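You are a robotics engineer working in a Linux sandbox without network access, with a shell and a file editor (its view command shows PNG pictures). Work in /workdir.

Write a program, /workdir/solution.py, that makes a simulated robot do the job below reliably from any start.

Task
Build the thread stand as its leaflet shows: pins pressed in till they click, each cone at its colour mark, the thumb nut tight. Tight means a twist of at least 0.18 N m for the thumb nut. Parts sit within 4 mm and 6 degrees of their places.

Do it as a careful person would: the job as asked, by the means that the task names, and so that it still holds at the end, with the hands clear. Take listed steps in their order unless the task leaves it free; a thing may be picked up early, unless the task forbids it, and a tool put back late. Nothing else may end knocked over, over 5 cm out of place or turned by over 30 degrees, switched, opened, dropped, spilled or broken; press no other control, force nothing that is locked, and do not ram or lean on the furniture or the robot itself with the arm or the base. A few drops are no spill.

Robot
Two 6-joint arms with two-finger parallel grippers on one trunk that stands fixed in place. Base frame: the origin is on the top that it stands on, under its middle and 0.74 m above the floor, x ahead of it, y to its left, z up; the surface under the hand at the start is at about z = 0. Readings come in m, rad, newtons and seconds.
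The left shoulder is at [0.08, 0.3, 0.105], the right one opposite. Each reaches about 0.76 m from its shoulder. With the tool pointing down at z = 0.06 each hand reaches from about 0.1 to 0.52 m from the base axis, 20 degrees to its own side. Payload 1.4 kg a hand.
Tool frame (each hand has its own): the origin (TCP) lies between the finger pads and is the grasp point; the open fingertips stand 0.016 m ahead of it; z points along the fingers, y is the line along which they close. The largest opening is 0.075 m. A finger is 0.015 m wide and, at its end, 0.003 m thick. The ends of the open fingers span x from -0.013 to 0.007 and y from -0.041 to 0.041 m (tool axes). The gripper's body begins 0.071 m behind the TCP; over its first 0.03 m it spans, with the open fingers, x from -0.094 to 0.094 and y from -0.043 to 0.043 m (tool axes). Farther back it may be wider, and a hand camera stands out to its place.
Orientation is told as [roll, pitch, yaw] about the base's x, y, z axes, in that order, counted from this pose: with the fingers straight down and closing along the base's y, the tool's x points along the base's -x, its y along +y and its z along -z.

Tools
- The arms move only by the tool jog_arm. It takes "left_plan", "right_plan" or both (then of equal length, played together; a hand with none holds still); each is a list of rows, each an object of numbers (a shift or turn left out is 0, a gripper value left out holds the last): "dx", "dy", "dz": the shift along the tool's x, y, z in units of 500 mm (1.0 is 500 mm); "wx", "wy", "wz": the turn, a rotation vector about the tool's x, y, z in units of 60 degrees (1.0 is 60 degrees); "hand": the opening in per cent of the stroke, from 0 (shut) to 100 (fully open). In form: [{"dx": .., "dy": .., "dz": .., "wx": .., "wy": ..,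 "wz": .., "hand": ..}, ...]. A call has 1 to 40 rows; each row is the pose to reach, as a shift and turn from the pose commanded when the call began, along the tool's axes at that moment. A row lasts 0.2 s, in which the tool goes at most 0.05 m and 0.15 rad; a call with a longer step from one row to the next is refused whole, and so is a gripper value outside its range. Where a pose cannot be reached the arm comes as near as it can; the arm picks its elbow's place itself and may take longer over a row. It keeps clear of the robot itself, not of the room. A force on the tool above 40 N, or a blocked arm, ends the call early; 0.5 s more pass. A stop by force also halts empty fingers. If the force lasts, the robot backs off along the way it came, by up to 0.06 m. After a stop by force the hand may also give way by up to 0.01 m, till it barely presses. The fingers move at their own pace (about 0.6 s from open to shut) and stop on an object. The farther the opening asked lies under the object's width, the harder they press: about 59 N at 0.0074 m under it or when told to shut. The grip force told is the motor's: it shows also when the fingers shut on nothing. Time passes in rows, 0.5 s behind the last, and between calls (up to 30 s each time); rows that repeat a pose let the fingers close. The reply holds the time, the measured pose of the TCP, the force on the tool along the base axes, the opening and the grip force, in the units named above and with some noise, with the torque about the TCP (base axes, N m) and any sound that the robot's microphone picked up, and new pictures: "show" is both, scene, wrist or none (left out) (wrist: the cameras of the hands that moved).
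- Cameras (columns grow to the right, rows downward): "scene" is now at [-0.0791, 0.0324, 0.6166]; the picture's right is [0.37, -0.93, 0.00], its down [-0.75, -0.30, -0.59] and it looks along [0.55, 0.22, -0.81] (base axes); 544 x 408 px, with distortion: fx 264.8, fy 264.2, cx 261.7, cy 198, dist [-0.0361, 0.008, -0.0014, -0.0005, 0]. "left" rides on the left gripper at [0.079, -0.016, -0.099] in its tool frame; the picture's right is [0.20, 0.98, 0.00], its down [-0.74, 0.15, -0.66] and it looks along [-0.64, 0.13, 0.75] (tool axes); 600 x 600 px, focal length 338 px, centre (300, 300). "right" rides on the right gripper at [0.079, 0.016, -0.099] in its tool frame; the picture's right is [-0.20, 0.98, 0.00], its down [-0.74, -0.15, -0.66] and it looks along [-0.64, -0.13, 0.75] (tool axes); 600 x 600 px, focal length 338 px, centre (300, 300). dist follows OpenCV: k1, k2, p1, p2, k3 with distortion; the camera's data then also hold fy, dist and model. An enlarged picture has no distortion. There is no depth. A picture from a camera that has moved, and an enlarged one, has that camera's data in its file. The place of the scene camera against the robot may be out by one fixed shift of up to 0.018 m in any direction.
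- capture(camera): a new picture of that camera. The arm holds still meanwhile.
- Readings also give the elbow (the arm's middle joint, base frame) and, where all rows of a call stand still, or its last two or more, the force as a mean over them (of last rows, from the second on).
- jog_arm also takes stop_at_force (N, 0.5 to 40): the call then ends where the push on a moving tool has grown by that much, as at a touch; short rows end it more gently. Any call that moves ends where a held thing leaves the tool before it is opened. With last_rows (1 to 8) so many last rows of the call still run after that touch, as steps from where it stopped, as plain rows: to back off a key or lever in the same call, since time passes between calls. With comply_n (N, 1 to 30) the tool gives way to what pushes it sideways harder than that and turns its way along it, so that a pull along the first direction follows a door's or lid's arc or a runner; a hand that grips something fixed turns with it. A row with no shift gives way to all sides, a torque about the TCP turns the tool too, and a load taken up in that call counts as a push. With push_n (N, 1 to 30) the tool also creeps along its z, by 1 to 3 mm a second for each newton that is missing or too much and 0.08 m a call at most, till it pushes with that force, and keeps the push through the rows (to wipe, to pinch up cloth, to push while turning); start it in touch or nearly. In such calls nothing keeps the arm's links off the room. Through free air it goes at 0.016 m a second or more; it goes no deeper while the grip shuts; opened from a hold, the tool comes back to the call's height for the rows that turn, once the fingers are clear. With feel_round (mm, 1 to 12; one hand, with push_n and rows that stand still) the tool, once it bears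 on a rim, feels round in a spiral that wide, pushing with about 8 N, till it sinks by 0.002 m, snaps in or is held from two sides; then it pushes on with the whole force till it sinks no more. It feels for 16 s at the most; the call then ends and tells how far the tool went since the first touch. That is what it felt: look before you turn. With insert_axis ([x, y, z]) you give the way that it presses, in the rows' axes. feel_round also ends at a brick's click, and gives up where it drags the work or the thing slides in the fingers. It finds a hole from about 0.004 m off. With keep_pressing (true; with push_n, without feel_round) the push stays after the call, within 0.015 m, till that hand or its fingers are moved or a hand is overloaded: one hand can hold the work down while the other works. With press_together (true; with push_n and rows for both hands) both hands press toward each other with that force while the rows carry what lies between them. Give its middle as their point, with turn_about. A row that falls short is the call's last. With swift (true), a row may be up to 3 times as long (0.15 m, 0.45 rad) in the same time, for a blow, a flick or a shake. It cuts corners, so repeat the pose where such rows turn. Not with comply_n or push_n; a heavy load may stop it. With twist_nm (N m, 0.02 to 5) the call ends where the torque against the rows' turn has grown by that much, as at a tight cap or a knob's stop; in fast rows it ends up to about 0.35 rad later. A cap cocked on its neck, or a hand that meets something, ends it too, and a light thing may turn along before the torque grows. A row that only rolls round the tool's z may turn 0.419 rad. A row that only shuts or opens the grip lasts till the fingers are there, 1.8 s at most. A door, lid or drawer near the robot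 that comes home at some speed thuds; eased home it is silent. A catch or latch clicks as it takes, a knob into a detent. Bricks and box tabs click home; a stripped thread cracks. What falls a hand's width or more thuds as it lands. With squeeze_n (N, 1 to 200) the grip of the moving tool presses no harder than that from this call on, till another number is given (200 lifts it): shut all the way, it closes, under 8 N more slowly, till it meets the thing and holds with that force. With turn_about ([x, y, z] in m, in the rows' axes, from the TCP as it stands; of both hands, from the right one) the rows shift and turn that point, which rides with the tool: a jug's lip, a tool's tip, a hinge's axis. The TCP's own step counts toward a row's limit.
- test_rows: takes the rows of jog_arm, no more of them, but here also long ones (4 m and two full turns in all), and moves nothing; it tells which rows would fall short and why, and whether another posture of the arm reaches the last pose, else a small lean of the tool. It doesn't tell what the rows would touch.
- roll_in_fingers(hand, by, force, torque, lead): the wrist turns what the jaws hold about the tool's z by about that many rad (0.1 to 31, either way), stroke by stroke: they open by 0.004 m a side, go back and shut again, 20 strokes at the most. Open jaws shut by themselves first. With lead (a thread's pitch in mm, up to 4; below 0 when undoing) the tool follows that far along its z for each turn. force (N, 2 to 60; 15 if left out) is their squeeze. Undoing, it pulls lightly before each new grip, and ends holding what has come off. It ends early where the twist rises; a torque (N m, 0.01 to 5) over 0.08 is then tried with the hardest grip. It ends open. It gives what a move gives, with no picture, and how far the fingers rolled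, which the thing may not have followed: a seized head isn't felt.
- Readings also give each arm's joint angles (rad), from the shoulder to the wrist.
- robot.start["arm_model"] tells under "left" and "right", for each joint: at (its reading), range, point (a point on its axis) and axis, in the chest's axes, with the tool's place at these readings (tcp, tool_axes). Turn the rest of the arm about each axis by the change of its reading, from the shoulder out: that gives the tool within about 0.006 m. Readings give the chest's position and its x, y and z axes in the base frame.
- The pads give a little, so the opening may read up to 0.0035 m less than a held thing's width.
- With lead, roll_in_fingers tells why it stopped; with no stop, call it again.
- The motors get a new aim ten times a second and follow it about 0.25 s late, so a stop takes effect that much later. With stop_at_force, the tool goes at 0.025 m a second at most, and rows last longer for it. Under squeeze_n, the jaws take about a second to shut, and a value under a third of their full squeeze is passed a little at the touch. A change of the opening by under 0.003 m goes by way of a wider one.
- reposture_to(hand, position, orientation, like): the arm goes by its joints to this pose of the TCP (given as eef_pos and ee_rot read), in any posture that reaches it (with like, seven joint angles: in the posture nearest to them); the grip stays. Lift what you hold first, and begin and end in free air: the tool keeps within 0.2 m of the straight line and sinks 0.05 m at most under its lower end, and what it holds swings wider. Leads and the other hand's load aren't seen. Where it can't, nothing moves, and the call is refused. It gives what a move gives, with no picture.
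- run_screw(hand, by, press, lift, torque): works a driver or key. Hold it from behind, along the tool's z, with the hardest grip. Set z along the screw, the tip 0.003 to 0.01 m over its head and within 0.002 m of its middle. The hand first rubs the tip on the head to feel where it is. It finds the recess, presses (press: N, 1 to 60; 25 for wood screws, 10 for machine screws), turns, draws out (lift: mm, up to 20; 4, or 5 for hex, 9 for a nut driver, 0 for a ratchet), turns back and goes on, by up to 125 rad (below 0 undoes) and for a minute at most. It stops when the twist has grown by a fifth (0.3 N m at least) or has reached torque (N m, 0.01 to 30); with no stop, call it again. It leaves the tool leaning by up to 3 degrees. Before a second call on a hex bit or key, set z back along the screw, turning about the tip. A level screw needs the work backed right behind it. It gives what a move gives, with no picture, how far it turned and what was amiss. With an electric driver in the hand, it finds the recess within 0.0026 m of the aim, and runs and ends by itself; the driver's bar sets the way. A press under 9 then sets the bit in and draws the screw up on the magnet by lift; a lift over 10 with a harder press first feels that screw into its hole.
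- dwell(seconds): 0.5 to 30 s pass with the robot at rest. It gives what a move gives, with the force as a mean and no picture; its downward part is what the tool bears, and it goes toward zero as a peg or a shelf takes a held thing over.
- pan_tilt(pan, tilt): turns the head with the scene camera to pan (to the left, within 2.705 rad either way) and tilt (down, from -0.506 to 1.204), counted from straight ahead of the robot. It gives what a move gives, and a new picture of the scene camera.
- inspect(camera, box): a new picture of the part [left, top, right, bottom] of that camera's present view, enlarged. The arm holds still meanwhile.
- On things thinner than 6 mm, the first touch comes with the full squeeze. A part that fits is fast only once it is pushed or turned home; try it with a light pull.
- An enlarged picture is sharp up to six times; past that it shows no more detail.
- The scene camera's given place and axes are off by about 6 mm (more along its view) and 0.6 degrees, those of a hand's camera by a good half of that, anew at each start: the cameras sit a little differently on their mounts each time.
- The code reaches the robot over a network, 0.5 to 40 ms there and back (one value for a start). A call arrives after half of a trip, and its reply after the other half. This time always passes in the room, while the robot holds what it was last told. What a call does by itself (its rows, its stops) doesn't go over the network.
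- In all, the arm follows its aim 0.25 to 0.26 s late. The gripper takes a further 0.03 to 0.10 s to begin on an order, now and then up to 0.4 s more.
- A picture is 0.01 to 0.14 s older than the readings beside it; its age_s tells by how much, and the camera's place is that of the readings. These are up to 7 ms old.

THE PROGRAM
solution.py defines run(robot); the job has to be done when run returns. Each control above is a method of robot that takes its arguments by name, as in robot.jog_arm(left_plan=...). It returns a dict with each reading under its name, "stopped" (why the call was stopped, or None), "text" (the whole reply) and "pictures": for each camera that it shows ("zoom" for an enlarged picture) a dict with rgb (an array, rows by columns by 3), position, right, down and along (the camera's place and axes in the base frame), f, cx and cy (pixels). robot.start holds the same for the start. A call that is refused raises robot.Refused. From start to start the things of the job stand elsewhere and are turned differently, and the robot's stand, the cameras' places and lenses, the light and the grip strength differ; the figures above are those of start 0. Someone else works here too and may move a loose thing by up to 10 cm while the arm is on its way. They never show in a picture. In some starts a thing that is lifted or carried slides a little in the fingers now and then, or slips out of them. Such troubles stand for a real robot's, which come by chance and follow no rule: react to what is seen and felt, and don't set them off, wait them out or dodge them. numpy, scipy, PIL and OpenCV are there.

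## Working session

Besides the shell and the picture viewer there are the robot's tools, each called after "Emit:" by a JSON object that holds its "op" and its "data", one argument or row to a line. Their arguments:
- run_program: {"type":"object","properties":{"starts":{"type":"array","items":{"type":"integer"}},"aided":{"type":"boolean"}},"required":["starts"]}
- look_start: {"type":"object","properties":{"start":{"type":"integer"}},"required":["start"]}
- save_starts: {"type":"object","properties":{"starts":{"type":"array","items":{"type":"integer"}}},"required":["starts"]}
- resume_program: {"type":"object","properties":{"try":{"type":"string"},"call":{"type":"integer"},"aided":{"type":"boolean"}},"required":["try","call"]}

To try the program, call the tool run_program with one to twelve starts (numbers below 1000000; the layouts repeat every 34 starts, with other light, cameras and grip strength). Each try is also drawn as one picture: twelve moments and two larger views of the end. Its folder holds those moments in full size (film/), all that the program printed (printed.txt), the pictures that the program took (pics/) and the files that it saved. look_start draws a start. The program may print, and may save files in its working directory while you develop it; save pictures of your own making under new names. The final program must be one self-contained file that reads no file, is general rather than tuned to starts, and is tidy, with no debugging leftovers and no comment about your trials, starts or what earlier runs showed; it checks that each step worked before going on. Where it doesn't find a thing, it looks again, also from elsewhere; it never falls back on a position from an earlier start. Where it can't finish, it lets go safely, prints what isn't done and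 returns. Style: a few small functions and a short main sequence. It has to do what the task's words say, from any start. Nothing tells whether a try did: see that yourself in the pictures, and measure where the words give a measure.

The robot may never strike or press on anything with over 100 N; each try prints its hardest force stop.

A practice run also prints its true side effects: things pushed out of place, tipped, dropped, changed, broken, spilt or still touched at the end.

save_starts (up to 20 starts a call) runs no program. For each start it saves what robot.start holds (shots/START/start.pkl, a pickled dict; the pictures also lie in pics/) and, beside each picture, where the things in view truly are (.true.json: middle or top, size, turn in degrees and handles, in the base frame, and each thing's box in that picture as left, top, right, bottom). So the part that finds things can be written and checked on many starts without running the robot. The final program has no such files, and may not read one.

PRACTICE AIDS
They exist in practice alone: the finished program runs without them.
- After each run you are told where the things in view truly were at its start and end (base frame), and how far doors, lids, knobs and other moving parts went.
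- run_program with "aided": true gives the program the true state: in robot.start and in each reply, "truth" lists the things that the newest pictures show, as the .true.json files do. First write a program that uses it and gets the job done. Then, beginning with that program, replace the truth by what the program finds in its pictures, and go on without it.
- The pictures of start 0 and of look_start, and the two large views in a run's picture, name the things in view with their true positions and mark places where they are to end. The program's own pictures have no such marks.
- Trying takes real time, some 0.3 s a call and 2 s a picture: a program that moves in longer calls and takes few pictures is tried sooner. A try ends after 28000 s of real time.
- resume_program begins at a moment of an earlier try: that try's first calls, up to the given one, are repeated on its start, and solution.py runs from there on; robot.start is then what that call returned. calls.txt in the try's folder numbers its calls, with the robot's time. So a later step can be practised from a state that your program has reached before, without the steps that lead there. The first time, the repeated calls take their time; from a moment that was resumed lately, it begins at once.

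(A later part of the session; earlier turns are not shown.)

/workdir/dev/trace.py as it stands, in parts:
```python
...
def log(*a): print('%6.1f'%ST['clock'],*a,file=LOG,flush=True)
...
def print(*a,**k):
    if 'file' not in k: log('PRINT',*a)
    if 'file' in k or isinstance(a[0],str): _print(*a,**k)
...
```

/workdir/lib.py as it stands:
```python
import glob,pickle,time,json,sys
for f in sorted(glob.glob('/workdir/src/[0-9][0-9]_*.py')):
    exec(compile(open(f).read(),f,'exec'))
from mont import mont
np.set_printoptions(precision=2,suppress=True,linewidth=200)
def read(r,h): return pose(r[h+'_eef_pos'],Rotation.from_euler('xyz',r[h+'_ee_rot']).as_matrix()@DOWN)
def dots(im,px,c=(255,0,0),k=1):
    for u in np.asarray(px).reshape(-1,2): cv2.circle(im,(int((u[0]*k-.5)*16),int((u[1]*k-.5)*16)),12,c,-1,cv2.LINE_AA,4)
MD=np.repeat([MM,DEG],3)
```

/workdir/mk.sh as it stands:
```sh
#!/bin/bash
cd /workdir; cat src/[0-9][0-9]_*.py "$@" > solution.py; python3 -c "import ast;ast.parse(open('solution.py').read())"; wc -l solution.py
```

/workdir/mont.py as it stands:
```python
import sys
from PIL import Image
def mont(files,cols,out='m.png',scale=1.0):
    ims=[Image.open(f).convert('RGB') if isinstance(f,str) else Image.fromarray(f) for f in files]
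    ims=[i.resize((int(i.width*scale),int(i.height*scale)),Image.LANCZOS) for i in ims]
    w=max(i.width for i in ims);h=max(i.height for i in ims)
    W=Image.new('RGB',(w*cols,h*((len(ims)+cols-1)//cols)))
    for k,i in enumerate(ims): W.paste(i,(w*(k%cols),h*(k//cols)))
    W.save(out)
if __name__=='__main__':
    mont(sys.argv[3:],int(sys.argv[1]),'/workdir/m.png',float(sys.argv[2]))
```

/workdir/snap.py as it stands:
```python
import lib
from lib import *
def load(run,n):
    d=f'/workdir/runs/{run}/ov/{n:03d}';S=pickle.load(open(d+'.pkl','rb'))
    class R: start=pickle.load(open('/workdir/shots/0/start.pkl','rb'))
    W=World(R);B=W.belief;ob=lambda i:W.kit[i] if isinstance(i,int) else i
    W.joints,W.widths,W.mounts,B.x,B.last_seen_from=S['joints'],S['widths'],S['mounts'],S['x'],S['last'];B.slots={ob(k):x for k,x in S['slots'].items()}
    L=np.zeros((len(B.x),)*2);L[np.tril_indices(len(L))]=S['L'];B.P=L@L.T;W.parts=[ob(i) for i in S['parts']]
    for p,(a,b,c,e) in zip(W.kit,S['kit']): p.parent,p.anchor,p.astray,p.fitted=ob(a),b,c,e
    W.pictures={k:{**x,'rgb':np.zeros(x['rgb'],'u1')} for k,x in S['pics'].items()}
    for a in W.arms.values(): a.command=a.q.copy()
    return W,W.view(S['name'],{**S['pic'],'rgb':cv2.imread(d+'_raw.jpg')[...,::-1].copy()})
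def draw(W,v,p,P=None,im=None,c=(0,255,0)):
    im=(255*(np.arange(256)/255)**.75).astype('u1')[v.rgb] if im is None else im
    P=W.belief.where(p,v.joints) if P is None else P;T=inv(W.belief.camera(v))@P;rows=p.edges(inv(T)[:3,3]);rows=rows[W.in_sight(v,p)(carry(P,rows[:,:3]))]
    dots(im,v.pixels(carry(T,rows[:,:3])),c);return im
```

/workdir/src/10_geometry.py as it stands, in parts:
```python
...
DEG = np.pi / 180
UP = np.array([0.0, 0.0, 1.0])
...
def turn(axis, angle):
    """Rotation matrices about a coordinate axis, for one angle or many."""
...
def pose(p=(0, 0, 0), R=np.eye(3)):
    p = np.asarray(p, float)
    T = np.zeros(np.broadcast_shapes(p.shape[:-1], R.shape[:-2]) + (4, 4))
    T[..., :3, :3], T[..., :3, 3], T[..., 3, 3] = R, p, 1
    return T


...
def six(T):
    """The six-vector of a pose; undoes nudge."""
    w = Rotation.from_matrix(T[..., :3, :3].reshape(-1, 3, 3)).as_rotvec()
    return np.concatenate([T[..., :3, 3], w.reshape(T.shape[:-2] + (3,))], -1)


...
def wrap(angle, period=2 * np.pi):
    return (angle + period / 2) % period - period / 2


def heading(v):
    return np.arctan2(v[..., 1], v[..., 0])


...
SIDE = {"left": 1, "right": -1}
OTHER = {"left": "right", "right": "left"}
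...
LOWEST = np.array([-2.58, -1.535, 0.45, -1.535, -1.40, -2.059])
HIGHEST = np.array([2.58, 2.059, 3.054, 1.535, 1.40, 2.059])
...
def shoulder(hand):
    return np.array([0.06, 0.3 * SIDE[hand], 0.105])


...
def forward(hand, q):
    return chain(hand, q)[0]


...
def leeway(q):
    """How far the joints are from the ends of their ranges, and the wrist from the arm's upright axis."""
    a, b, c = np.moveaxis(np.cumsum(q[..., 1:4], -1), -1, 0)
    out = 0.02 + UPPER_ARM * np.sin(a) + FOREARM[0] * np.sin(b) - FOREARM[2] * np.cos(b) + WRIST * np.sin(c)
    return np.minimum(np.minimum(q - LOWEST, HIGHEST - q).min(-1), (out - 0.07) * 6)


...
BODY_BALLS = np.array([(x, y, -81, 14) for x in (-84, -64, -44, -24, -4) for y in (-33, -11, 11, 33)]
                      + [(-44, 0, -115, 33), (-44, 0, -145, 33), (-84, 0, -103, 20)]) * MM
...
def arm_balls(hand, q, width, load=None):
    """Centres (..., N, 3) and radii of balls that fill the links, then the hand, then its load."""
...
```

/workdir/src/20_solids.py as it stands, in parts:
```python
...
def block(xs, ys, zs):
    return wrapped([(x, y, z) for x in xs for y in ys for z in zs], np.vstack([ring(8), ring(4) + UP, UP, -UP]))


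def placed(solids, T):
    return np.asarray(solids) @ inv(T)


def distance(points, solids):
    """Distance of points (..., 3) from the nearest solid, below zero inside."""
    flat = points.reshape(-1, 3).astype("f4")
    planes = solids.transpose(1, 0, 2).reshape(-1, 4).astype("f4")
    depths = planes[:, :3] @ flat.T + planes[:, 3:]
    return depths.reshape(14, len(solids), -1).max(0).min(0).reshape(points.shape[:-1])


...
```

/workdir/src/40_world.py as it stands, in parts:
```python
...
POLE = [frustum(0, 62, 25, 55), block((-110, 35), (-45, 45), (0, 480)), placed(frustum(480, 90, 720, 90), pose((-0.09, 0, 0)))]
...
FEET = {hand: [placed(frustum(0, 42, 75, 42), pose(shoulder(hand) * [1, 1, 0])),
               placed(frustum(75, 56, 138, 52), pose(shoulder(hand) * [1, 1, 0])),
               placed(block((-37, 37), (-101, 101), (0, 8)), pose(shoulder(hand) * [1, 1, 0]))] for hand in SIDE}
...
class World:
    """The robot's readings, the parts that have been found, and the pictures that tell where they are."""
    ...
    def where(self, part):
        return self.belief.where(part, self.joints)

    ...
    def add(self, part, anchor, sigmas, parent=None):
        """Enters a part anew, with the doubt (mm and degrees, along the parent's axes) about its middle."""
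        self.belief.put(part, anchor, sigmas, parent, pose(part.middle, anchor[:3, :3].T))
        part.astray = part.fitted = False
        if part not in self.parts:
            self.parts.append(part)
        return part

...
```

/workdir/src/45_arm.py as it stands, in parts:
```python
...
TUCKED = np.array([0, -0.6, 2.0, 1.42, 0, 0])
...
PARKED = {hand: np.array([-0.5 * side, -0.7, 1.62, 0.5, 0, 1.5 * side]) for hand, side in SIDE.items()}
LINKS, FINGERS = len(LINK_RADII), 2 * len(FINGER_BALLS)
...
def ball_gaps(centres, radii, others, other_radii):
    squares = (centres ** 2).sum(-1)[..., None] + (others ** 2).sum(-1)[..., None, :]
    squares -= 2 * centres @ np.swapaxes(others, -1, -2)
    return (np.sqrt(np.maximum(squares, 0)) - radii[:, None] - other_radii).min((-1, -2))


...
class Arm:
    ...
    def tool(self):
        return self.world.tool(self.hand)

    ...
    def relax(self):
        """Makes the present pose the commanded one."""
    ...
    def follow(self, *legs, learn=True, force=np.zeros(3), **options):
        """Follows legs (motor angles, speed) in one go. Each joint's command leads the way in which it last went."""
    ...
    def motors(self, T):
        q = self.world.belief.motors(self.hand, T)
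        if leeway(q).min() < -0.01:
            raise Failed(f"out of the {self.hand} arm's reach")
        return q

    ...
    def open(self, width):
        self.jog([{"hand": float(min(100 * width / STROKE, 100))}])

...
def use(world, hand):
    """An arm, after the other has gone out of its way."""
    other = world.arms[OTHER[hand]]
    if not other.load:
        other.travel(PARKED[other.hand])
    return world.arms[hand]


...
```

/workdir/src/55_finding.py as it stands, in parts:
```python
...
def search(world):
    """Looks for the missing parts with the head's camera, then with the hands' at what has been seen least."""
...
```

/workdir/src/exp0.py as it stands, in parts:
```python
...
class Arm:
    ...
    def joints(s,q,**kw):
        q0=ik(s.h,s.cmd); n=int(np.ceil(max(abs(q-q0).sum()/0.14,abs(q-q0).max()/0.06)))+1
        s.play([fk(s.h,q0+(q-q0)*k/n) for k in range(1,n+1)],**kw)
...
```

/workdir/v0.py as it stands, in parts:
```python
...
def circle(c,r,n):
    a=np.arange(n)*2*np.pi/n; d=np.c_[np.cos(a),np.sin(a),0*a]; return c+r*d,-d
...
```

```bash
cd /workdir && export OMP_NUM_THREADS=1 OPENBLAS_NUM_THREADS=1 && cat > t1.py <<'E'
from snap import *
import re
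np.set_printoptions(precision=2,suppress=True)
for r in (3,10,18,30,13,28):
    L=open(f'runs/020_start{r}/log.txt').read().splitlines();done=0
    for i,l in enumerate(L):
        if 'hand out of reach' in l and done<2:
            h=l.split()[2];m=next((re.search(r'see#(\d+)',x) for x in L[i:i+4] if 'see#' in x),None)
            if not m: print(r,l[:9],l[60:160]);done+=1;continue
            W,v=load(f'020_start{r}',int(m[1]));q=W.joints[h];c,rad=arm_balls(h,q,.075);d=distance(c[4:],np.array(FEET[h]))-rad[4:]
            g=norm(c[LINKS-2:,None]-c[:7],axis=-1)-rad[LINKS-2:,None]-rad[:7];dp=distance(c,np.array(POLE))-rad
            print(r,m[1],h,q,'foot %.3f #%d own %.3f'%(d.min(),d.argmin()+4,g.min()),np.add(np.unravel_index(g.argmin(),g.shape),[LINKS-2,0]),'pole %.3f #%d'%(dp.min(),dp.argmin()),l[75:130]);done+=1
print(LINKS,FINGERS,len(BODY_BALLS))
E
python3 t1.py; grep -n "test_rows" -r *.py dev src bak | head -5
```

```text
3 113 left [ 1.08 -0.43  2.36  1.39 -0.32  1.89] foot 0.015 #72 own 0.014 [68  0] pole 0.094 #4 (row 21: the arm would meet the robot's body; short by 
3 114 left [ 1.1  -0.46  2.39  1.37 -0.32  1.92] foot 0.010 #72 own 0.009 [72  0] pole 0.085 #4 row 5: the arm would meet the robot's body; short by 0.
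10 101 right [ 1.34  0.53  1.47  0.51  0.28 -0.38] foot 0.132 #4 own 0.134 [11  6] pole 0.042 #6  (row 11: the arm would meet the robot's body; short by
10 103 right [ 1.34  0.53  1.47  0.53  0.29 -0.38] foot 0.132 #4 own 0.134 [11  6] pole 0.042 #6  (row 12: the arm would meet the robot's body; short by
18 80 right [ 1.37  0.64  1.21  0.84  0.16 -0.49] foot 0.116 #4 own 0.120 [11  6] pole 0.027 #5 (row 3: the arm would meet the robot's body; short by 0
18 82 right [ 1.37  0.63  1.21  0.84  0.15 -0.47] foot 0.118 #4 own 0.120 [11  6] pole 0.027 #5 (row 1: the arm would meet the robot's body; short by 0
30 110 left [ 0.89 -0.68  2.5   1.02  0.33 -0.92] foot 0.029 #39 own 0.033 [39  0] pole 0.079 #4 row 9: the arm would meet the robot's body; short by 0.
30 112 left [ 0.89 -0.68  2.5   1.03  0.34 -0.93] foot 0.030 #39 own 0.033 [39  0] pole 0.080 #4 row 9: the arm would meet the robot's body; short by 0.
13 125 right [ 1.33  0.48  1.55  0.46  0.16 -0.18] foot 0.139 #4 own 0.136 [11  6] pole 0.041 #6 (row 9: the arm would meet the other arm; short by 0.00
28 1055.4     arm can row 1 (row 1: the arm can't take that pose from this posture; short by 0.0 m and 0.052 rad)
13 62 23
```

```bash
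cd /workdir && cat > dev/t4.py <<'E'

import pickle,time
def run(robot):
    W=World(robot);rng=np.random.default_rng(int(1e6*abs(robot.start['left_eef_pos'][0]))%9999)
    for hand, arm in W.arms.items():
        arm.relax()
        raised = pose(arm.tool[:3, 3] + 0.05 * UP, turn(1, -0.2) @ arm.tool[:3, :3])
        arm.follow(([W.belief.motors(hand, raised), TUCKED, PARKED[hand]], 0.8), learn=False)
    def test(arm,qs):
        steps = six(inv(forward(arm.hand, arm.command)) @ forward(arm.hand, qs)) / np.repeat([0.5, 60 * DEG], 3)
        return robot.test_rows(**{arm.hand+'_plan':[dict(zip(("dx", "dy", "dz", "wx", "wy", "wz"), s)) for s in steps.tolist()]})
    arm=W.arms['right'];arm.follow(([TUCKED,[.9,.5,1.4,.6,.2,-.4]],.8),learn=False)
    a=arm.command
    for qs in (np.linspace(a,[1.6,.53,1.47,.51,.28,-.38],12), np.array([[1.6,.53,1.47,.51,.28,-.38],a,[1.45,.53,1.47,.51,.28,-.38],[1.2,.53,1.47,.51,.28,-.38],[1.7,.53,1.47,.51,.28,-.38],[2.5,.53,1.47,.51,.28,-.38]])):
        t=time.time();r=test(arm,qs);print(time.time()-t,{k:v for k,v in r.items() if not k.startswith(('left_','right_')) and k not in('truth','pictures')})
E
./mk.sh dev/t4.py
```

```text
2197 solution.py
```

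Emit:
{"op": "run_program", "data": {
  "starts": [3],
  "aided": true
}}

```text
start 3: the program ran to its end; ended at 22 s after 7 calls; force stops 0; side effects: none; picture: runs/021_start3/film.png
truly, at the start (base frame, m): thread stand base middle [0.434, 0.138, 0.018], turned -92.0 degrees; cone dish middle [0.229, 0.634, 0.007], turned 5.0 degrees; cone holder middle [0.475, -0.126, 0.036], turned 14.0 degrees; yellow thread cone middle [0.485, 0.484, 0.067], turned -46.0 degrees; cone dish middle [0.384, 0.37, 0.019], turned -102.0 degrees; cone holder middle [0.184, -0.19, 0.02], turned 63.0 degrees; green thread cone middle [0.374, 0.654, 0.055], turned 157.0 degrees; cone dish middle [0.211, 0.197, 0.007], turned 160.0 degrees; cone holder middle [0.301, -0.348, 0.02], turned -26.0 degrees; red thread cone middle [0.452, 0.659, 0.055], turned 165.0 degrees; cone dish middle [0.147, 0.396, 0.007], turned -34.0 degrees; cone holder middle [0.501, -0.196, 0.036], turned -80.0 degrees; blue thread cone middle [0.458, 0.392, 0.067], turned 90.0 degrees; steel mast middle [0.48, -0.255, 0.117], turned -90.0 degrees; thread guide bar middle [0.37, -0.068, 0.028], turned 0.0 degrees; spool pin middle [0.405, -0.12, 0.052], turned 90.0 degrees
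truly, at the end (base frame, m): thread stand base middle [0.434, 0.138, 0.018], turned -92.0 degrees; cone dish middle [0.229, 0.634, 0.007], turned 5.0 degrees; cone holder middle [0.475, -0.126, 0.036], turned 14.0 degrees; yellow thread cone middle [0.485, 0.484, 0.067], turned -46.0 degrees; cone dish middle [0.384, 0.37, 0.019], turned -102.0 degrees; cone holder middle [0.184, -0.19, 0.02], turned 63.0 degrees; green thread cone middle [0.374, 0.654, 0.055], turned 157.0 degrees; cone dish middle [0.211, 0.197, 0.007], turned 160.0 degrees; red thread cone middle [0.452, 0.659, 0.055], turned 165.0 degrees; cone dish middle [0.147, 0.396, 0.007], turned -34.0 degrees; cone holder middle [0.501, -0.196, 0.036], turned -80.0 degrees; blue thread cone middle [0.458, 0.392, 0.067], turned 90.0 degrees; steel mast middle [0.48, -0.255, 0.117], turned -90.0 degrees; thread guide bar middle [0.37, -0.068, 0.028], turned 0.0 degrees; spool pin middle [0.405, -0.12, 0.052], turned 90.0 degrees; spool pin middle [0.405, -0.17, 0.052], turned 90.0 degrees
0.36626100540161133 {'stopped': None, 'text': "right hand would fall short: row 9, 10, 11, 12 (row 9: the arm would meet the robot's body; short by 0.008 m and 0.017 rad; no clear posture reaches the last pose from here; it does with the tool turned by [0.105, -0.175, -0.157] rad about the base axes)", 'right hand would fall short': "row 9, 10, 11, 12 (row 9: the arm would meet the robot's body; short by 0.008 m and 0.017 rad; no clear posture reaches the last pose from here; it does with the tool turned by [0.105, -0.175, -0.157] rad about the base axes)"}
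0.5075151920318604 {'stopped': None, 'text': "right hand would fall short: row 1, 2, 3, 4, 5, 6 (row 1: the arm would meet the robot's body; short by 0.055 m and 0.105 rad; another posture of the arm reaches the last pose)", 'right hand would fall short': "row 1, 2, 3, 4, 5, 6 (row 1: the arm would meet the robot's body; short by 0.055 m and 0.105 rad; another posture of the arm reaches the last pose)"}
```

```bash
cd /workdir && cat > dev/t4.py <<'E'

import pickle,time
def run(robot):
    W=World(robot);rng=np.random.default_rng(int(1e6*abs(robot.start['left_eef_pos'][0]))%9999);out=[]
    for hand, arm in W.arms.items():
        arm.relax()
        raised = pose(arm.tool[:3, 3] + 0.05 * UP, turn(1, -0.2) @ arm.tool[:3, :3])
        arm.follow(([W.belief.motors(hand, raised), TUCKED, PARKED[hand]], 0.8), learn=False)
    def test(arm,qs):
        steps = six(inv(forward(arm.hand, arm.command)) @ forward(arm.hand, qs)) / np.repeat([0.5, 60 * DEG], 3)
        return robot.test_rows(**{arm.hand+'_plan':[dict(zip(("dx", "dy", "dz", "wx", "wy", "wz"), s)) for s in steps.tolist()]})
    for h,arm in W.arms.items():
        arm.follow(([TUCKED,[0,.1,1.3,1.0,0,0]],.8),learn=False);a=arm.command;ob=arm_balls(OTHER[h],PARKED[OTHER[h]],.075)
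        def gaps(q):
            c,r=arm_balls(h,q,.075)
            return np.array([np.minimum((distance(c[:,4:],np.array(FEET[h]))-r[4:]).min(1),ball_gaps(c[:,LINKS-2:],r[LINKS-2:],c[:,:4],r[:4])),(distance(c,np.array(POLE))-r).min(1),
                np.minimum((distance(c,np.array(FEET[OTHER[h]]))-r).min(1),ball_gaps(c,r,*ob))]).T
        Q=rng.uniform(LOWEST+.05,HIGHEST-.05,(400000,6));T=forward(h,Q);Q=Q[(leeway(Q)>.05)&(T[:,2,3]>0)&(T[:,2,3]<.4)&(T[:,2,2]<.2)&(T[:,0,3]>.03)&(rng.random(len(Q))<np.exp(-T[:,2,3]/.15))][:30000]
        G=np.vstack([gaps(q) for q in np.array_split(Q,60)]);print(len(Q))
        for cat,n in ((0,260),(1,200),(2,90)):
            for q in Q[(G[:,cat]<.005)&(G[:,cat]>-.03)&(np.delete(G,cat,1).min(1)>.035)][:n]:
                P=np.linspace(a,q,60);g=gaps(P).min(1);k=max(np.argmax(g<.075),2)
                if leeway(P).min()<.04: continue
                qs=np.vstack([np.linspace(a,P[k],11)[1:-1],np.linspace(P[k],q,31)])
                try: out.append((h,cat,qs,test(arm,qs)['text']))
                except robot.Refused as e: pass
        arm.follow(([TUCKED,PARKED[h]],.8),learn=False)
    pickle.dump(out,open('guard.pkl','wb'));print(len(out))
E
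./mk.sh dev/t4.py
```

```text
2210 solution.py
```

Emit:
{"op": "run_program", "data": {
  "starts": [3],
  "aided": true
}}

```text
start 3: the program ran to its end; ended at 71 s after 1019 calls; force stops 0; side effects: none; picture: runs/022_start3/film.png
truly, at the start (base frame, m): thread stand base middle [0.434, 0.138, 0.018], turned -92.0 degrees; cone dish middle [0.229, 0.634, 0.007], turned 5.0 degrees; cone holder middle [0.475, -0.126, 0.036], turned 14.0 degrees; yellow thread cone middle [0.485, 0.484, 0.067], turned -46.0 degrees; cone dish middle [0.384, 0.37, 0.019], turned -102.0 degrees; cone holder middle [0.184, -0.19, 0.02], turned 63.0 degrees; green thread cone middle [0.374, 0.654, 0.055], turned 157.0 degrees; cone dish middle [0.211, 0.197, 0.007], turned 160.0 degrees; cone holder middle [0.301, -0.348, 0.02], turned -26.0 degrees; red thread cone middle [0.452, 0.659, 0.055], turned 165.0 degrees; cone dish middle [0.147, 0.396, 0.007], turned -34.0 degrees; cone holder middle [0.501, -0.196, 0.036], turned -80.0 degrees; blue thread cone middle [0.458, 0.392, 0.067], turned 90.0 degrees; steel mast middle [0.48, -0.255, 0.117], turned -90.0 degrees; thread guide bar middle [0.37, -0.068, 0.028], turned 0.0 degrees; spool pin middle [0.405, -0.12, 0.052], turned 90.0 degrees
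truly, at the end (base frame, m): thread stand base middle [0.434, 0.138, 0.018], turned -92.0 degrees; cone dish middle [0.229, 0.634, 0.007], turned 5.0 degrees; cone holder middle [0.475, -0.126, 0.036], turned 14.0 degrees; yellow thread cone middle [0.485, 0.484, 0.067], turned -46.0 degrees; cone dish middle [0.384, 0.37, 0.019], turned -102.0 degrees; cone holder middle [0.184, -0.19, 0.02], turned 63.0 degrees; green thread cone middle [0.374, 0.654, 0.055], turned 157.0 degrees; cone dish middle [0.211, 0.197, 0.007], turned 160.0 degrees; cone holder middle [0.301, -0.348, 0.02], turned -26.0 degrees; red thread cone middle [0.452, 0.659, 0.055], turned 165.0 degrees; cone dish middle [0.147, 0.396, 0.007], turned -34.0 degrees; cone holder middle [0.501, -0.196, 0.036], turned -80.0 degrees; blue thread cone middle [0.458, 0.392, 0.067], turned 90.0 degrees; steel mast middle [0.48, -0.255, 0.117], turned -90.0 degrees; thread guide bar middle [0.37, -0.068, 0.028], turned 0.0 degrees; spool pin middle [0.405, -0.12, 0.052], turned 90.0 degrees
26797
26748
1011
```

```bash
cd /workdir && export OMP_NUM_THREADS=1 OPENBLAS_NUM_THREADS=1 && cat > g1.py <<'E'
from lib import *
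import re,collections
np.set_printoptions(precision=0,suppress=True,linewidth=200)
D=pickle.load(open('runs/022_start3/guard.pkl','rb'));B=[];OK=[]
for h,cat,qs,t in D:
    m=re.search(r'\(row (\d+): ([^;]*);',t)
    if m: k=int(m[1])-1;B.append((h,cat,m[2],qs[k],qs[max(k-1,0)],k))
    else: k=40
    OK+=[(h,cat,q) for q in qs[:k]]
if __name__=='__main__':
    print(collections.Counter((b[1],b[2]) for b in B),collections.Counter(d[1] for d in D))
    for cat,why in ((0,'body'),(1,'body'),(2,'other'),(2,'body'),(0,'itself')):
        R=collections.defaultdict(list)
        for h,c_,w,q,qo,k in B:
            if c_==cat and why in w:
                c,r=arm_balls(h,(q+qo)/2,.075);o,ro=arm_balls(OTHER[h],PARKED[OTHER[h]],.075)
                d=[distance(c,np.array(FEET[h]))-r+(np.arange(len(r))<4),distance(c,np.array(POLE))-r,np.minimum(distance(c,np.array(FEET[OTHER[h]])),(norm(c[:,None]-o,axis=-1)-ro).min(1))-r][cat];i=d.argmin()
                R[int(i) if i<13 else 'f%d'%min((i-13)%31//4,7) if i<75 else 'body' if i<98-4 else 'cam' ].append(d.min()*1e3)
        print(cat,why)
        for k,v in R.items(): print('  ',k,len(v),np.percentile(v,[0,10,50,90,100]))
E
python3 g1.py
```

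```text
Counter({(0, "the arm would meet the robot's body"): 361, (1, "the arm would meet the robot's body"): 70, (2, 'the arm would meet the other arm'): 40, (2, "the arm would meet the robot's body"): 16, (0, 'joint 6 at its end (1 is at the shoulder)'): 11, (1, 'joint 6 at its end (1 is at the shoulder)'): 9, (0, 'joint 4, 6 at its end (1 is at the shoulder)'): 1, (1, 'joint 4, 5 at its end (1 is at the shoulder)'): 1, (2, 'the arm is stretched'): 1, (0, 'joint 3 at its end (1 is at the shoulder)'): 1}) Counter({0: 520, 1: 400, 2: 91})
0 body
   cam 151 [-40. -12.  -0.  25.  79.]
   f5 10 [-15. -15.  -3.  10.  18.]
   f2 20 [-17.  -7.   0.  24.  30.]
   f7 55 [-17.  -8.   6.  22.  38.]
   f0 36 [-15.  -5.   9.  21.  90.]
   f6 52 [-18.  -3.   8.  24.  47.]
   f3 10 [-2.  5. 15. 42. 49.]
   11 11 [-23. -11.  -3.  21.  30.]
   f1 7 [-15. -10.  -5.  25.  49.]
   body 7 [-15. -11.   2.   9.  10.]
   f4 2 [11. 16. 36. 56. 61.]
1 body
   f0 21 [-18. -12.  -4.   9.  17.]
   f7 13 [-36. -31. -15.   3.  14.]
   12 13 [-80. -72. -52. -22. -18.]
   10 4 [-42. -42. -23.   2.   5.]
   cam 13 [-41. -26. -10.  -6.  -2.]
   f4 2 [-22. -21. -18. -15. -14.]
   11 2 [-8. -7. -6. -4. -4.]
   f6 2 [-13. -12.  -7.  -3.  -2.]
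2 other
   f0 28 [-5. -1.  8. 12. 13.]
   cam 5 [-13.  -8.   0.   3.   4.]
   f5 1 [9. 9. 9. 9. 9.]
   f2 2 [-5.  2. 30. 58. 65.]
   12 2 [-24. -23. -19. -16. -15.]
   f7 1 [59. 59. 59. 59. 59.]
   f1 1 [3. 3. 3. 3. 3.]
2 body
   f0 9 [-3. -3. -0. 13. 16.]
   f7 1 [16. 16. 16. 16. 16.]
   body 1 [16. 16. 16. 16. 16.]
   f2 2 [-3. -2.  3.  7.  8.]
   f5 1 [20. 20. 20. 20. 20.]
   f3 1 [5. 5. 5. 5. 5.]
   f4 1 [0. 0. 0. 0. 0.]
0 itself
```

```bash
cd /workdir && export OMP_NUM_THREADS=1 OPENBLAS_NUM_THREADS=1 && cat > g2.py <<'E'
from g1 import *
import matplotlib;matplotlib.use('Agg');import matplotlib.pyplot as plt
rows=[]
for h,c_,w,q,qo,k in B:
    if c_==0 and 'body' in w and k>9:
        q=(q+qo)/2;c,r=arm_balls(h,q,.075);d=distance(c,np.array(FEET[h]))-r+(np.arange(len(r))<4);i=d.argmin();own=ball_gaps(c[11:],r[11:],c[:4],r[:4])
        p=c[i]-shoulder(h)*[1,1,0];rows.append((d.min(),own,heading(p),wrap(heading(p)-q[0]),p[2],i,q[5],SIDE[h]))
R=np.array(rows);f,a=plt.subplots(2,3,figsize=(15,8));col=np.where(R[:,5]>=93,'r',np.where(R[:,5]>=75,'g',np.where(R[:,5]>=13,'b','k')))
for x,k,n in zip(a.flat,(1,2,3,4,6),'own heading relheading z q5'.split()): x.scatter(R[:,k],R[:,0],c=col,s=9);x.set_title(n);x.grid();x.set_ylim(-.04,.06)
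plt.tight_layout();plt.savefig('m.png',dpi=70)
E
python3 g2.py
```

```text
Traceback (most recent call last):
  File "/workdir/g2.py", line 2, in <module>
    import matplotlib;matplotlib.use('Agg');import matplotlib.pyplot as plt
    ^^^^^^^^^^^^^^^^^
ModuleNotFoundError: No module named 'matplotlib'
```

View /workdir/m.png

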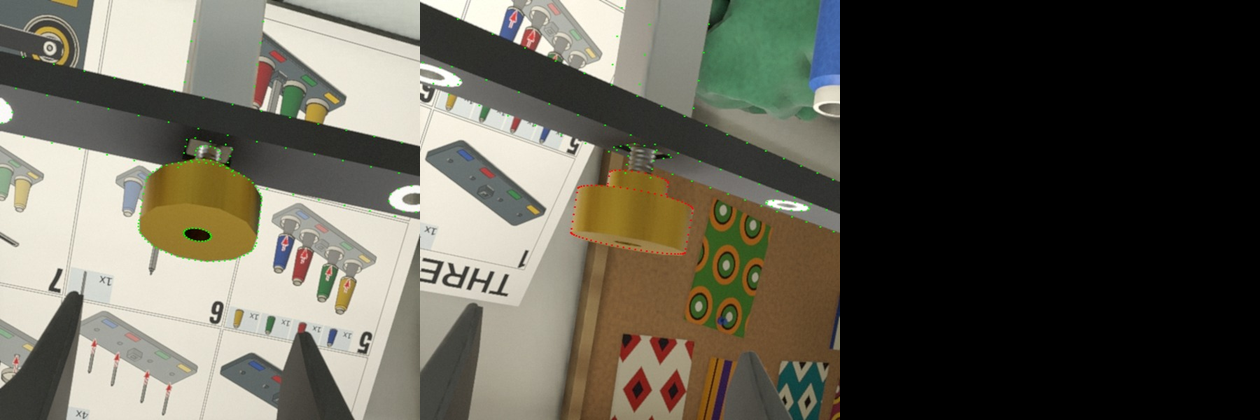

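```bash
cd /workdir && export OMP_NUM_THREADS=1 OPENBLAS_NUM_THREADS=1 && cat > g2.py <<'E'
from g1 import *
from scipy.optimize import least_squares
def prep(h,q):
    c,r=arm_balls(h,q,.075);return (c-shoulder(h)*[1,1,0])[11:],r[11:],q
bd=[prep(h,(q+qo)/2) for h,c_,w,q,qo,k in B if c_==0 and 'body' in w and k>9]
ok=[prep(h,qs[-1]) for h,cat,qs,t in D if cat==0 and 'short by' not in t]
C=np.array([b[0] for b in bd+ok]);r=bd[0][1];Q=np.array([b[2] for b in bd+ok]);n=len(bd);print(n,len(ok))
grp=np.r_[0,1,np.tile(2+np.minimum(np.arange(31)//8,3),2),[6]*20,7,7,8,9,9,9,9,10]
C1=np.einsum('nij,nki->nkj',turn(2,Q[:,0]),C)
def box(P,c,h): d=abs(P-c)-h;return norm(np.maximum(d,0),axis=-1)+np.minimum(d.max(-1),0)
def seg(P,a,b): u=b-a;t=np.clip(((P-a)*u).sum(-1)/(u*u).sum(-1),0,1);return norm(P-a-t[...,None]*u,axis=-1)
up=np.c_[np.sin(Q[:,1]),0*Q[:,1],np.cos(Q[:,1])][:,None];p1=np.array([.02,0,.105])
def parts(x):
    x=x*1e-3
    return np.array([box(C,[x[0],0,0],x[1:4]),box(C1,[x[4],x[5],x[6]],x[7:10])-x[10],seg(C1,p1+0*up,p1+.264*up)-x[11]])-r-x[12:][grp]
x0=np.r_[0,40,101,60,0,0,105,20,20,10,35,45,np.zeros(11)]
def res(x):
    g=parts(x).min((0,2))*1e3;return np.r_[g[:n],np.minimum(g[n:],0),(x-x0)*.05]
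best=min((least_squares(res,x0+np.random.default_rng(s).normal(size=len(x0))*8*(s>0),loss='soft_l1',f_scale=2) for s in range(8)),key=lambda s:s.cost)
print(best.x[:4],best.x[4:11],best.x[11],best.x[12:]);print(np.percentile(res(best.x)[:n],[0,2,10,50,90,98,100]),np.bincount(parts(best.x).min(2).argmin(0)[:n]),np.bincount(grp[parts(best.x).min(0).argmin(1)[:n]]))
E
python3 g2.py
```

```text
361 146
[ 21. -18. 266. 195.] [ 95.   5.  35. 115. 136. -57.  40.] 36.69621848584784 [-23. -30.  15.  12.   5.   4.   4. -15.  -2.   8.  -5.]
[-8. -4. -1. -0.  3.  7. 19.] [ 97 195  69] [ 4  0 78 36 12 88 58  8  2 27 48]
```

```bash
cd /workdir && export OMP_NUM_THREADS=1 OPENBLAS_NUM_THREADS=1 && cat > g3.py <<'E'
from g1 import *
from scipy.spatial import cKDTree
Q=np.array([q for h,c,q in OK if c==0]);H=[h for h,c,q in OK if c==0]
C=np.array([arm_balls(h,q,.075)[0]-shoulder(h)*[1,1,0] for h,q in zip(H,Q)]);r=arm_balls('left',Q[0],.075)[1]
C1=np.einsum('nij,nki->nkj',turn(2,Q[:,0]),C);C2=np.einsum('nij,nki->nkj',turn(1,Q[:,1]),C1-[.02,0,.105])+[0,0,.105]
ims=[]
for A in (C,C1,C2):
  row=[]
  for ax,v in ((1,0),(2,.03),(2,.07),(2,.11),(2,.16)):
    im=np.full((300,300,3),255,'u1');o=[k for k in range(3) if k!=ax]
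    for sl,col in ((slice(93,98),(0,0,255)),(slice(13,93),(255,0,0))):
        P=A[:,sl].reshape(-1,3);rr=np.tile(r[sl],len(A));d=abs(P[:,ax]-v);m=d<rr+.004
        for p,s in zip(P[m],np.sqrt(np.maximum(rr[m]**2-d[m]**2,0))): cv2.circle(im,(int(150+p[o[0]]*1e3),int((299 if ax==1 else 150)-p[o[1]]*1e3)),int(s*1e3),col,-1)
    im[::50]=im[:,::50]=128;row.append(im)
  ims.append(np.hstack(row))
cv2.imwrite('m.png',np.vstack(ims))
E
python3 g3.py
```

```text
(no output)
```

View /workdir/m.png

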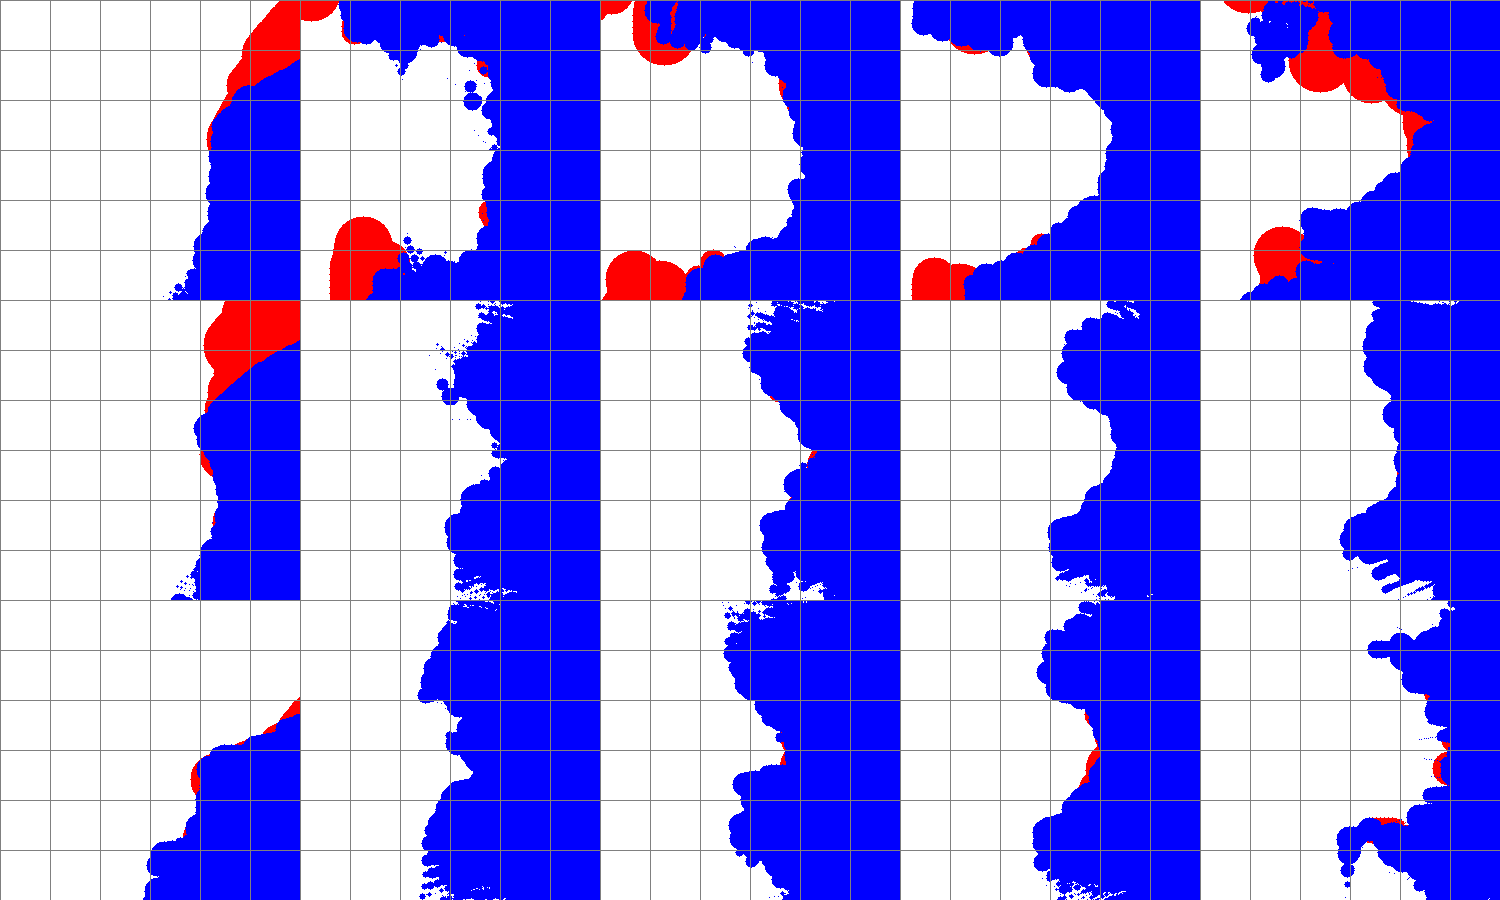

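```bash
cd /workdir && export OMP_NUM_THREADS=1 OPENBLAS_NUM_THREADS=1 && python3 - <<'E'
s=open('g2.py').read()
s=s.replace("box(C,[x[0],0,0],x[1:4])","box(C,0,x[1:4])-x[0]").replace("x0=np.r_[0,40,101,60,","x0=np.r_[10,30,95,60,").replace("*8*(s>0)","*3*(s>0)").replace("*.05]","*.15]")
open('g2.py','w').write(s)
E
python3 g2.py
```

```text
361 146
[-27.  18.  96.  59.] [122. -26. 115. 142. -49. 160.  35.] 31.23224289909728 [ -2.  -8.   4.   3.   0.  -3.   0. -18.  -5.  -2.  -8.]
[-0. -0. -0. -0. -0.  0.  2.] [  3 357   1] [349   0   0   0   1   1   2   2   1   0   5]
```

```bash
cd /workdir && export OMP_NUM_THREADS=1 OPENBLAS_NUM_THREADS=1 && python3 - <<'E'
s=open('g2.py').read()
s=s.replace("loss='soft_l1'","bounds=(x0-np.r_[10,25,25,25,25,25,25,20,20,10,[25]*13],x0+25),loss='soft_l1'").replace("*3*(s>0)","*2*(s>0)")
s=s.replace("ok=[prep","ok=[prep(h,qs[max(int(re.search(r'\\(row (\\d+)',t)[1])-5,0)]) for h,cat,qs,t in D if cat==0 and 'short by' in t]+[prep")
open('g2.py','w').write(s)
E
python3 g2.py
```

```text
361 520
[  0.  28. 118.  68.] [-5. -0. 86. 15. 18. 33. 47.] 55.164205817029845 [-25. -16. -12. -16. -11. -12. -25. -21. -10. -25. -19.]
[-28. -17.  -7.   1.  14.  39.  67.] [159  64 138] [  7   4  47   1  40 109   2   0   1   0 150]
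```

```bash
cd /workdir && export OMP_NUM_THREADS=1 OPENBLAS_NUM_THREADS=1 && cat > g4.py <<'E'
from g1 import *
np.set_printoptions(precision=2)
def gaps(h,q):
    c,r=arm_balls(h,q,.075);F=lambda h:np.array([placed(block((-37,37),(-101,101),(0,72)),pose(shoulder(h)*[1,1,0]))]);o=OTHER[h]
    d=[distance(c,F(h))-r+(np.arange(len(r))<4),distance(c,np.array(FEET[h][1:2]))-r+(np.arange(len(r))<4),(norm(c[:,None]-c[:4],axis=-1)-r[:4]).min(1)-r+(np.arange(len(r))<9),distance(c,np.array(POLE))-r,distance(c,F(o))-r]
    return np.min(d,1)*1e3,np.argmin(d,1)
if __name__=='__main__':
    R=[(h,c_,q,*gaps(h,(q+qo)/2),k) for h,c_,w,q,qo,k in B if 'body' in w and k>9]
    for j in range(5):
        for nm,a,b in (('link',0,13),('fing',13,75),('body',75,98),('cam',98,200)):
            v=[g.min() for h,c,q,g,i,k in R if g.argmin()==j and a<=i[j]<b]
            if v: print(j,nm,len(v),np.percentile(v,[0,10,50,90,100]).round())
    for h,c,q,g,i,k in [x for x in R if x[3].min()>20][:14]: print(h[0],c,q,g.round(),i,k)
E
python3 g4.py
```

```text
0 link 10 [-29. -24. -15.  -6.   4.]
0 fing 138 [-32. -17.  -6.   4.  42.]
0 body 9 [-15. -15.  -8.  16.  26.]
0 cam 42 [-40. -24. -13.  -1.   1.]
1 link 2 [-4. -4. -4. -3. -3.]
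1 fing 28 [-10.  -5.   2.   8.  12.]
1 cam 44 [-18. -14.  -8.   1.   2.]
2 fing 13 [-4. -3. -1. 11. 16.]
2 cam 59 [-22. -18. -11.  -2.   4.]
3 link 34 [-80. -66. -31.  -8.   5.]
3 fing 39 [-36. -19.  -8.   8.  17.]
3 body 1 [-6. -6. -6. -6. -6.]
3 cam 12 [-41. -26. -11.  -7.  -2.]
4 fing 15 [-8. -6.  2.  6. 13.]
4 cam 1 [-26. -26. -26. -26. -26.]
l 0 [ 1.55  0.64  2.15  1.19 -0.7  -1.04] [ 41.  84. 100. 243. 487.] [38 43 39  0  0] 23
l 0 [ 1.36  1.15  2.29  1.4  -1.22 -0.15] [ 26.  52.  37. 250. 494.] [ 96  39 102   0   0] 35
r 0 [-1.65  0.69  2.07  1.27  0.48  1.03] [ 42.  86.  98. 244. 488.] [57 61 70  0  0] 18
```

```bash
cd /workdir && for r in 4 17; do grep -n "FOUND\|PRINT" runs/020_start$r/log.txt | grep "dish\|holder" | sed 's/  */ /g' | cut -c1-140 | head -13; done
```

```text
112: 51.6 FOUND holder [ 327.1 -194.5 33.3] tilt 0 TRUE [ 331. -197. 36.] tilt 0 yaw -130.0 est-true [-3.9 2.5 -0.2]
114: 53.8 FOUND holder [465.5 27. 17.2] tilt 0 TRUE [471. 25. 20.] tilt 0 yaw -154.0 est-true [-5.4 2. -0.3]
117: 56.0 FOUND holder [ 193.7 -211.2 18.1] tilt 0 TRUE [ 198. -214. 20.] tilt 0 yaw 140.0 est-true [-4.3 2.8 0.6]
119: 56.0 FOUND holder [ 457.2 -346.1 11.4] tilt 101 TRUE [ 456. -350. 15.] tilt 100 yaw -166.0 est-true [ 1.5 1.5 -4.1]
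122: 65.8 FOUND dish [282.8 465.6 20.6] tilt 1 TRUE [289. 464. 19.] tilt 0 yaw 73.0 est-true [-6.2 1.6 1.6]
125: 65.8 FOUND dish [271.9 569.9 20.4] tilt 1 TRUE [278. 568. 19.] tilt 0 yaw 90.0 est-true [-6.1 1.9 1.4]
127: 65.8 FOUND dish [157.3 416.5 9. ] tilt 1 TRUE [163. 415. 7.] tilt 0 yaw 47.0 est-true [-5.7 1.5 2. ]
129: 65.8 FOUND dish [ 91.4 514.1 9.9] tilt 1 TRUE [ 97. 514. 7.] tilt 0 yaw 75.0 est-true [-5.6 0.1 2.9]
519: 417.9 PRINT Trouble with the dish: the dish is not where it was.
550: 432.5 FOUND dish [125.1 562.1 8.5] tilt 1 TRUE [127. 564. 7.] tilt 0 yaw 75.0 est-true [-1.9 -1.9 1.5]
605: 484.8 PRINT Trouble with the dish: found no way to bring the dish.
612: 484.8 PRINT Trouble with the dish: found no way to bring the dish.
619: 484.8 PRINT Trouble with the dish: found no way to bring the dish.
111: 51.6 FOUND holder [318.2 -53.4 17.4] tilt 0 TRUE [316. -61. 20.] tilt 0 yaw -149.0 est-true [ 2.2 7.6 -0.1]
113: 53.7 FOUND holder [ 236.4 -437.6 17.3] tilt 0 TRUE [ 234. -445. 20.] tilt 0 yaw -90.0 est-true [ 2.4 7.4 -0.2]
116: 53.7 FOUND holder [ 357.8 -306.6 33.3] tilt 0 TRUE [ 354. -313. 36.] tilt 0 yaw -173.0 est-true [ 3.8 6.3 -0.2]
119: 56.9 FOUND holder [ 514.2 -310.8 33.3] tilt 0 TRUE [ 510. -317. 36.] tilt 0 yaw -179.0 est-true [ 4.2 6.2 -0.2]
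121: 67.2 FOUND dish [182.1 197.6 8.8] tilt 1 TRUE [182. 191. 7.] tilt 0 yaw -108.0 est-true [0.1 6.6 1.8]
123: 67.2 FOUND dish [344.4 196.8 10.5] tilt 0 TRUE [346. 190. 7.] tilt 0 yaw 29.0 est-true [-1.6 6.8 3.5]
126: 67.2 FOUND dish [320.7 312.2 20.5] tilt 1 TRUE [319. 305. 19.] tilt 0 yaw 82.0 est-true [1.7 7.2 1.5]
129: 67.2 FOUND dish [220.9 390.2 18.4] tilt 16 TRUE [221. 385. 13.] tilt 16 yaw 70.0 est-true [-0.1 5.2 5.4]
747: 575.6 PRINT Trouble with the holder: the holder is not where it was.
766: 591.0 FOUND holder [336.8 53.1 33.1] tilt 3 TRUE [413. 47. 43.] tilt 0 yaw -146.0 est-true [-76.2 6.2 -7.4]
769: 591.0 PRINT Trouble with the holder: found no way to bring the holder.
774: 591.0 PRINT Trouble with the holder: found no way to bring the holder.
779: 591.0 PRINT Trouble with the holder: found no way to bring the holder.
```

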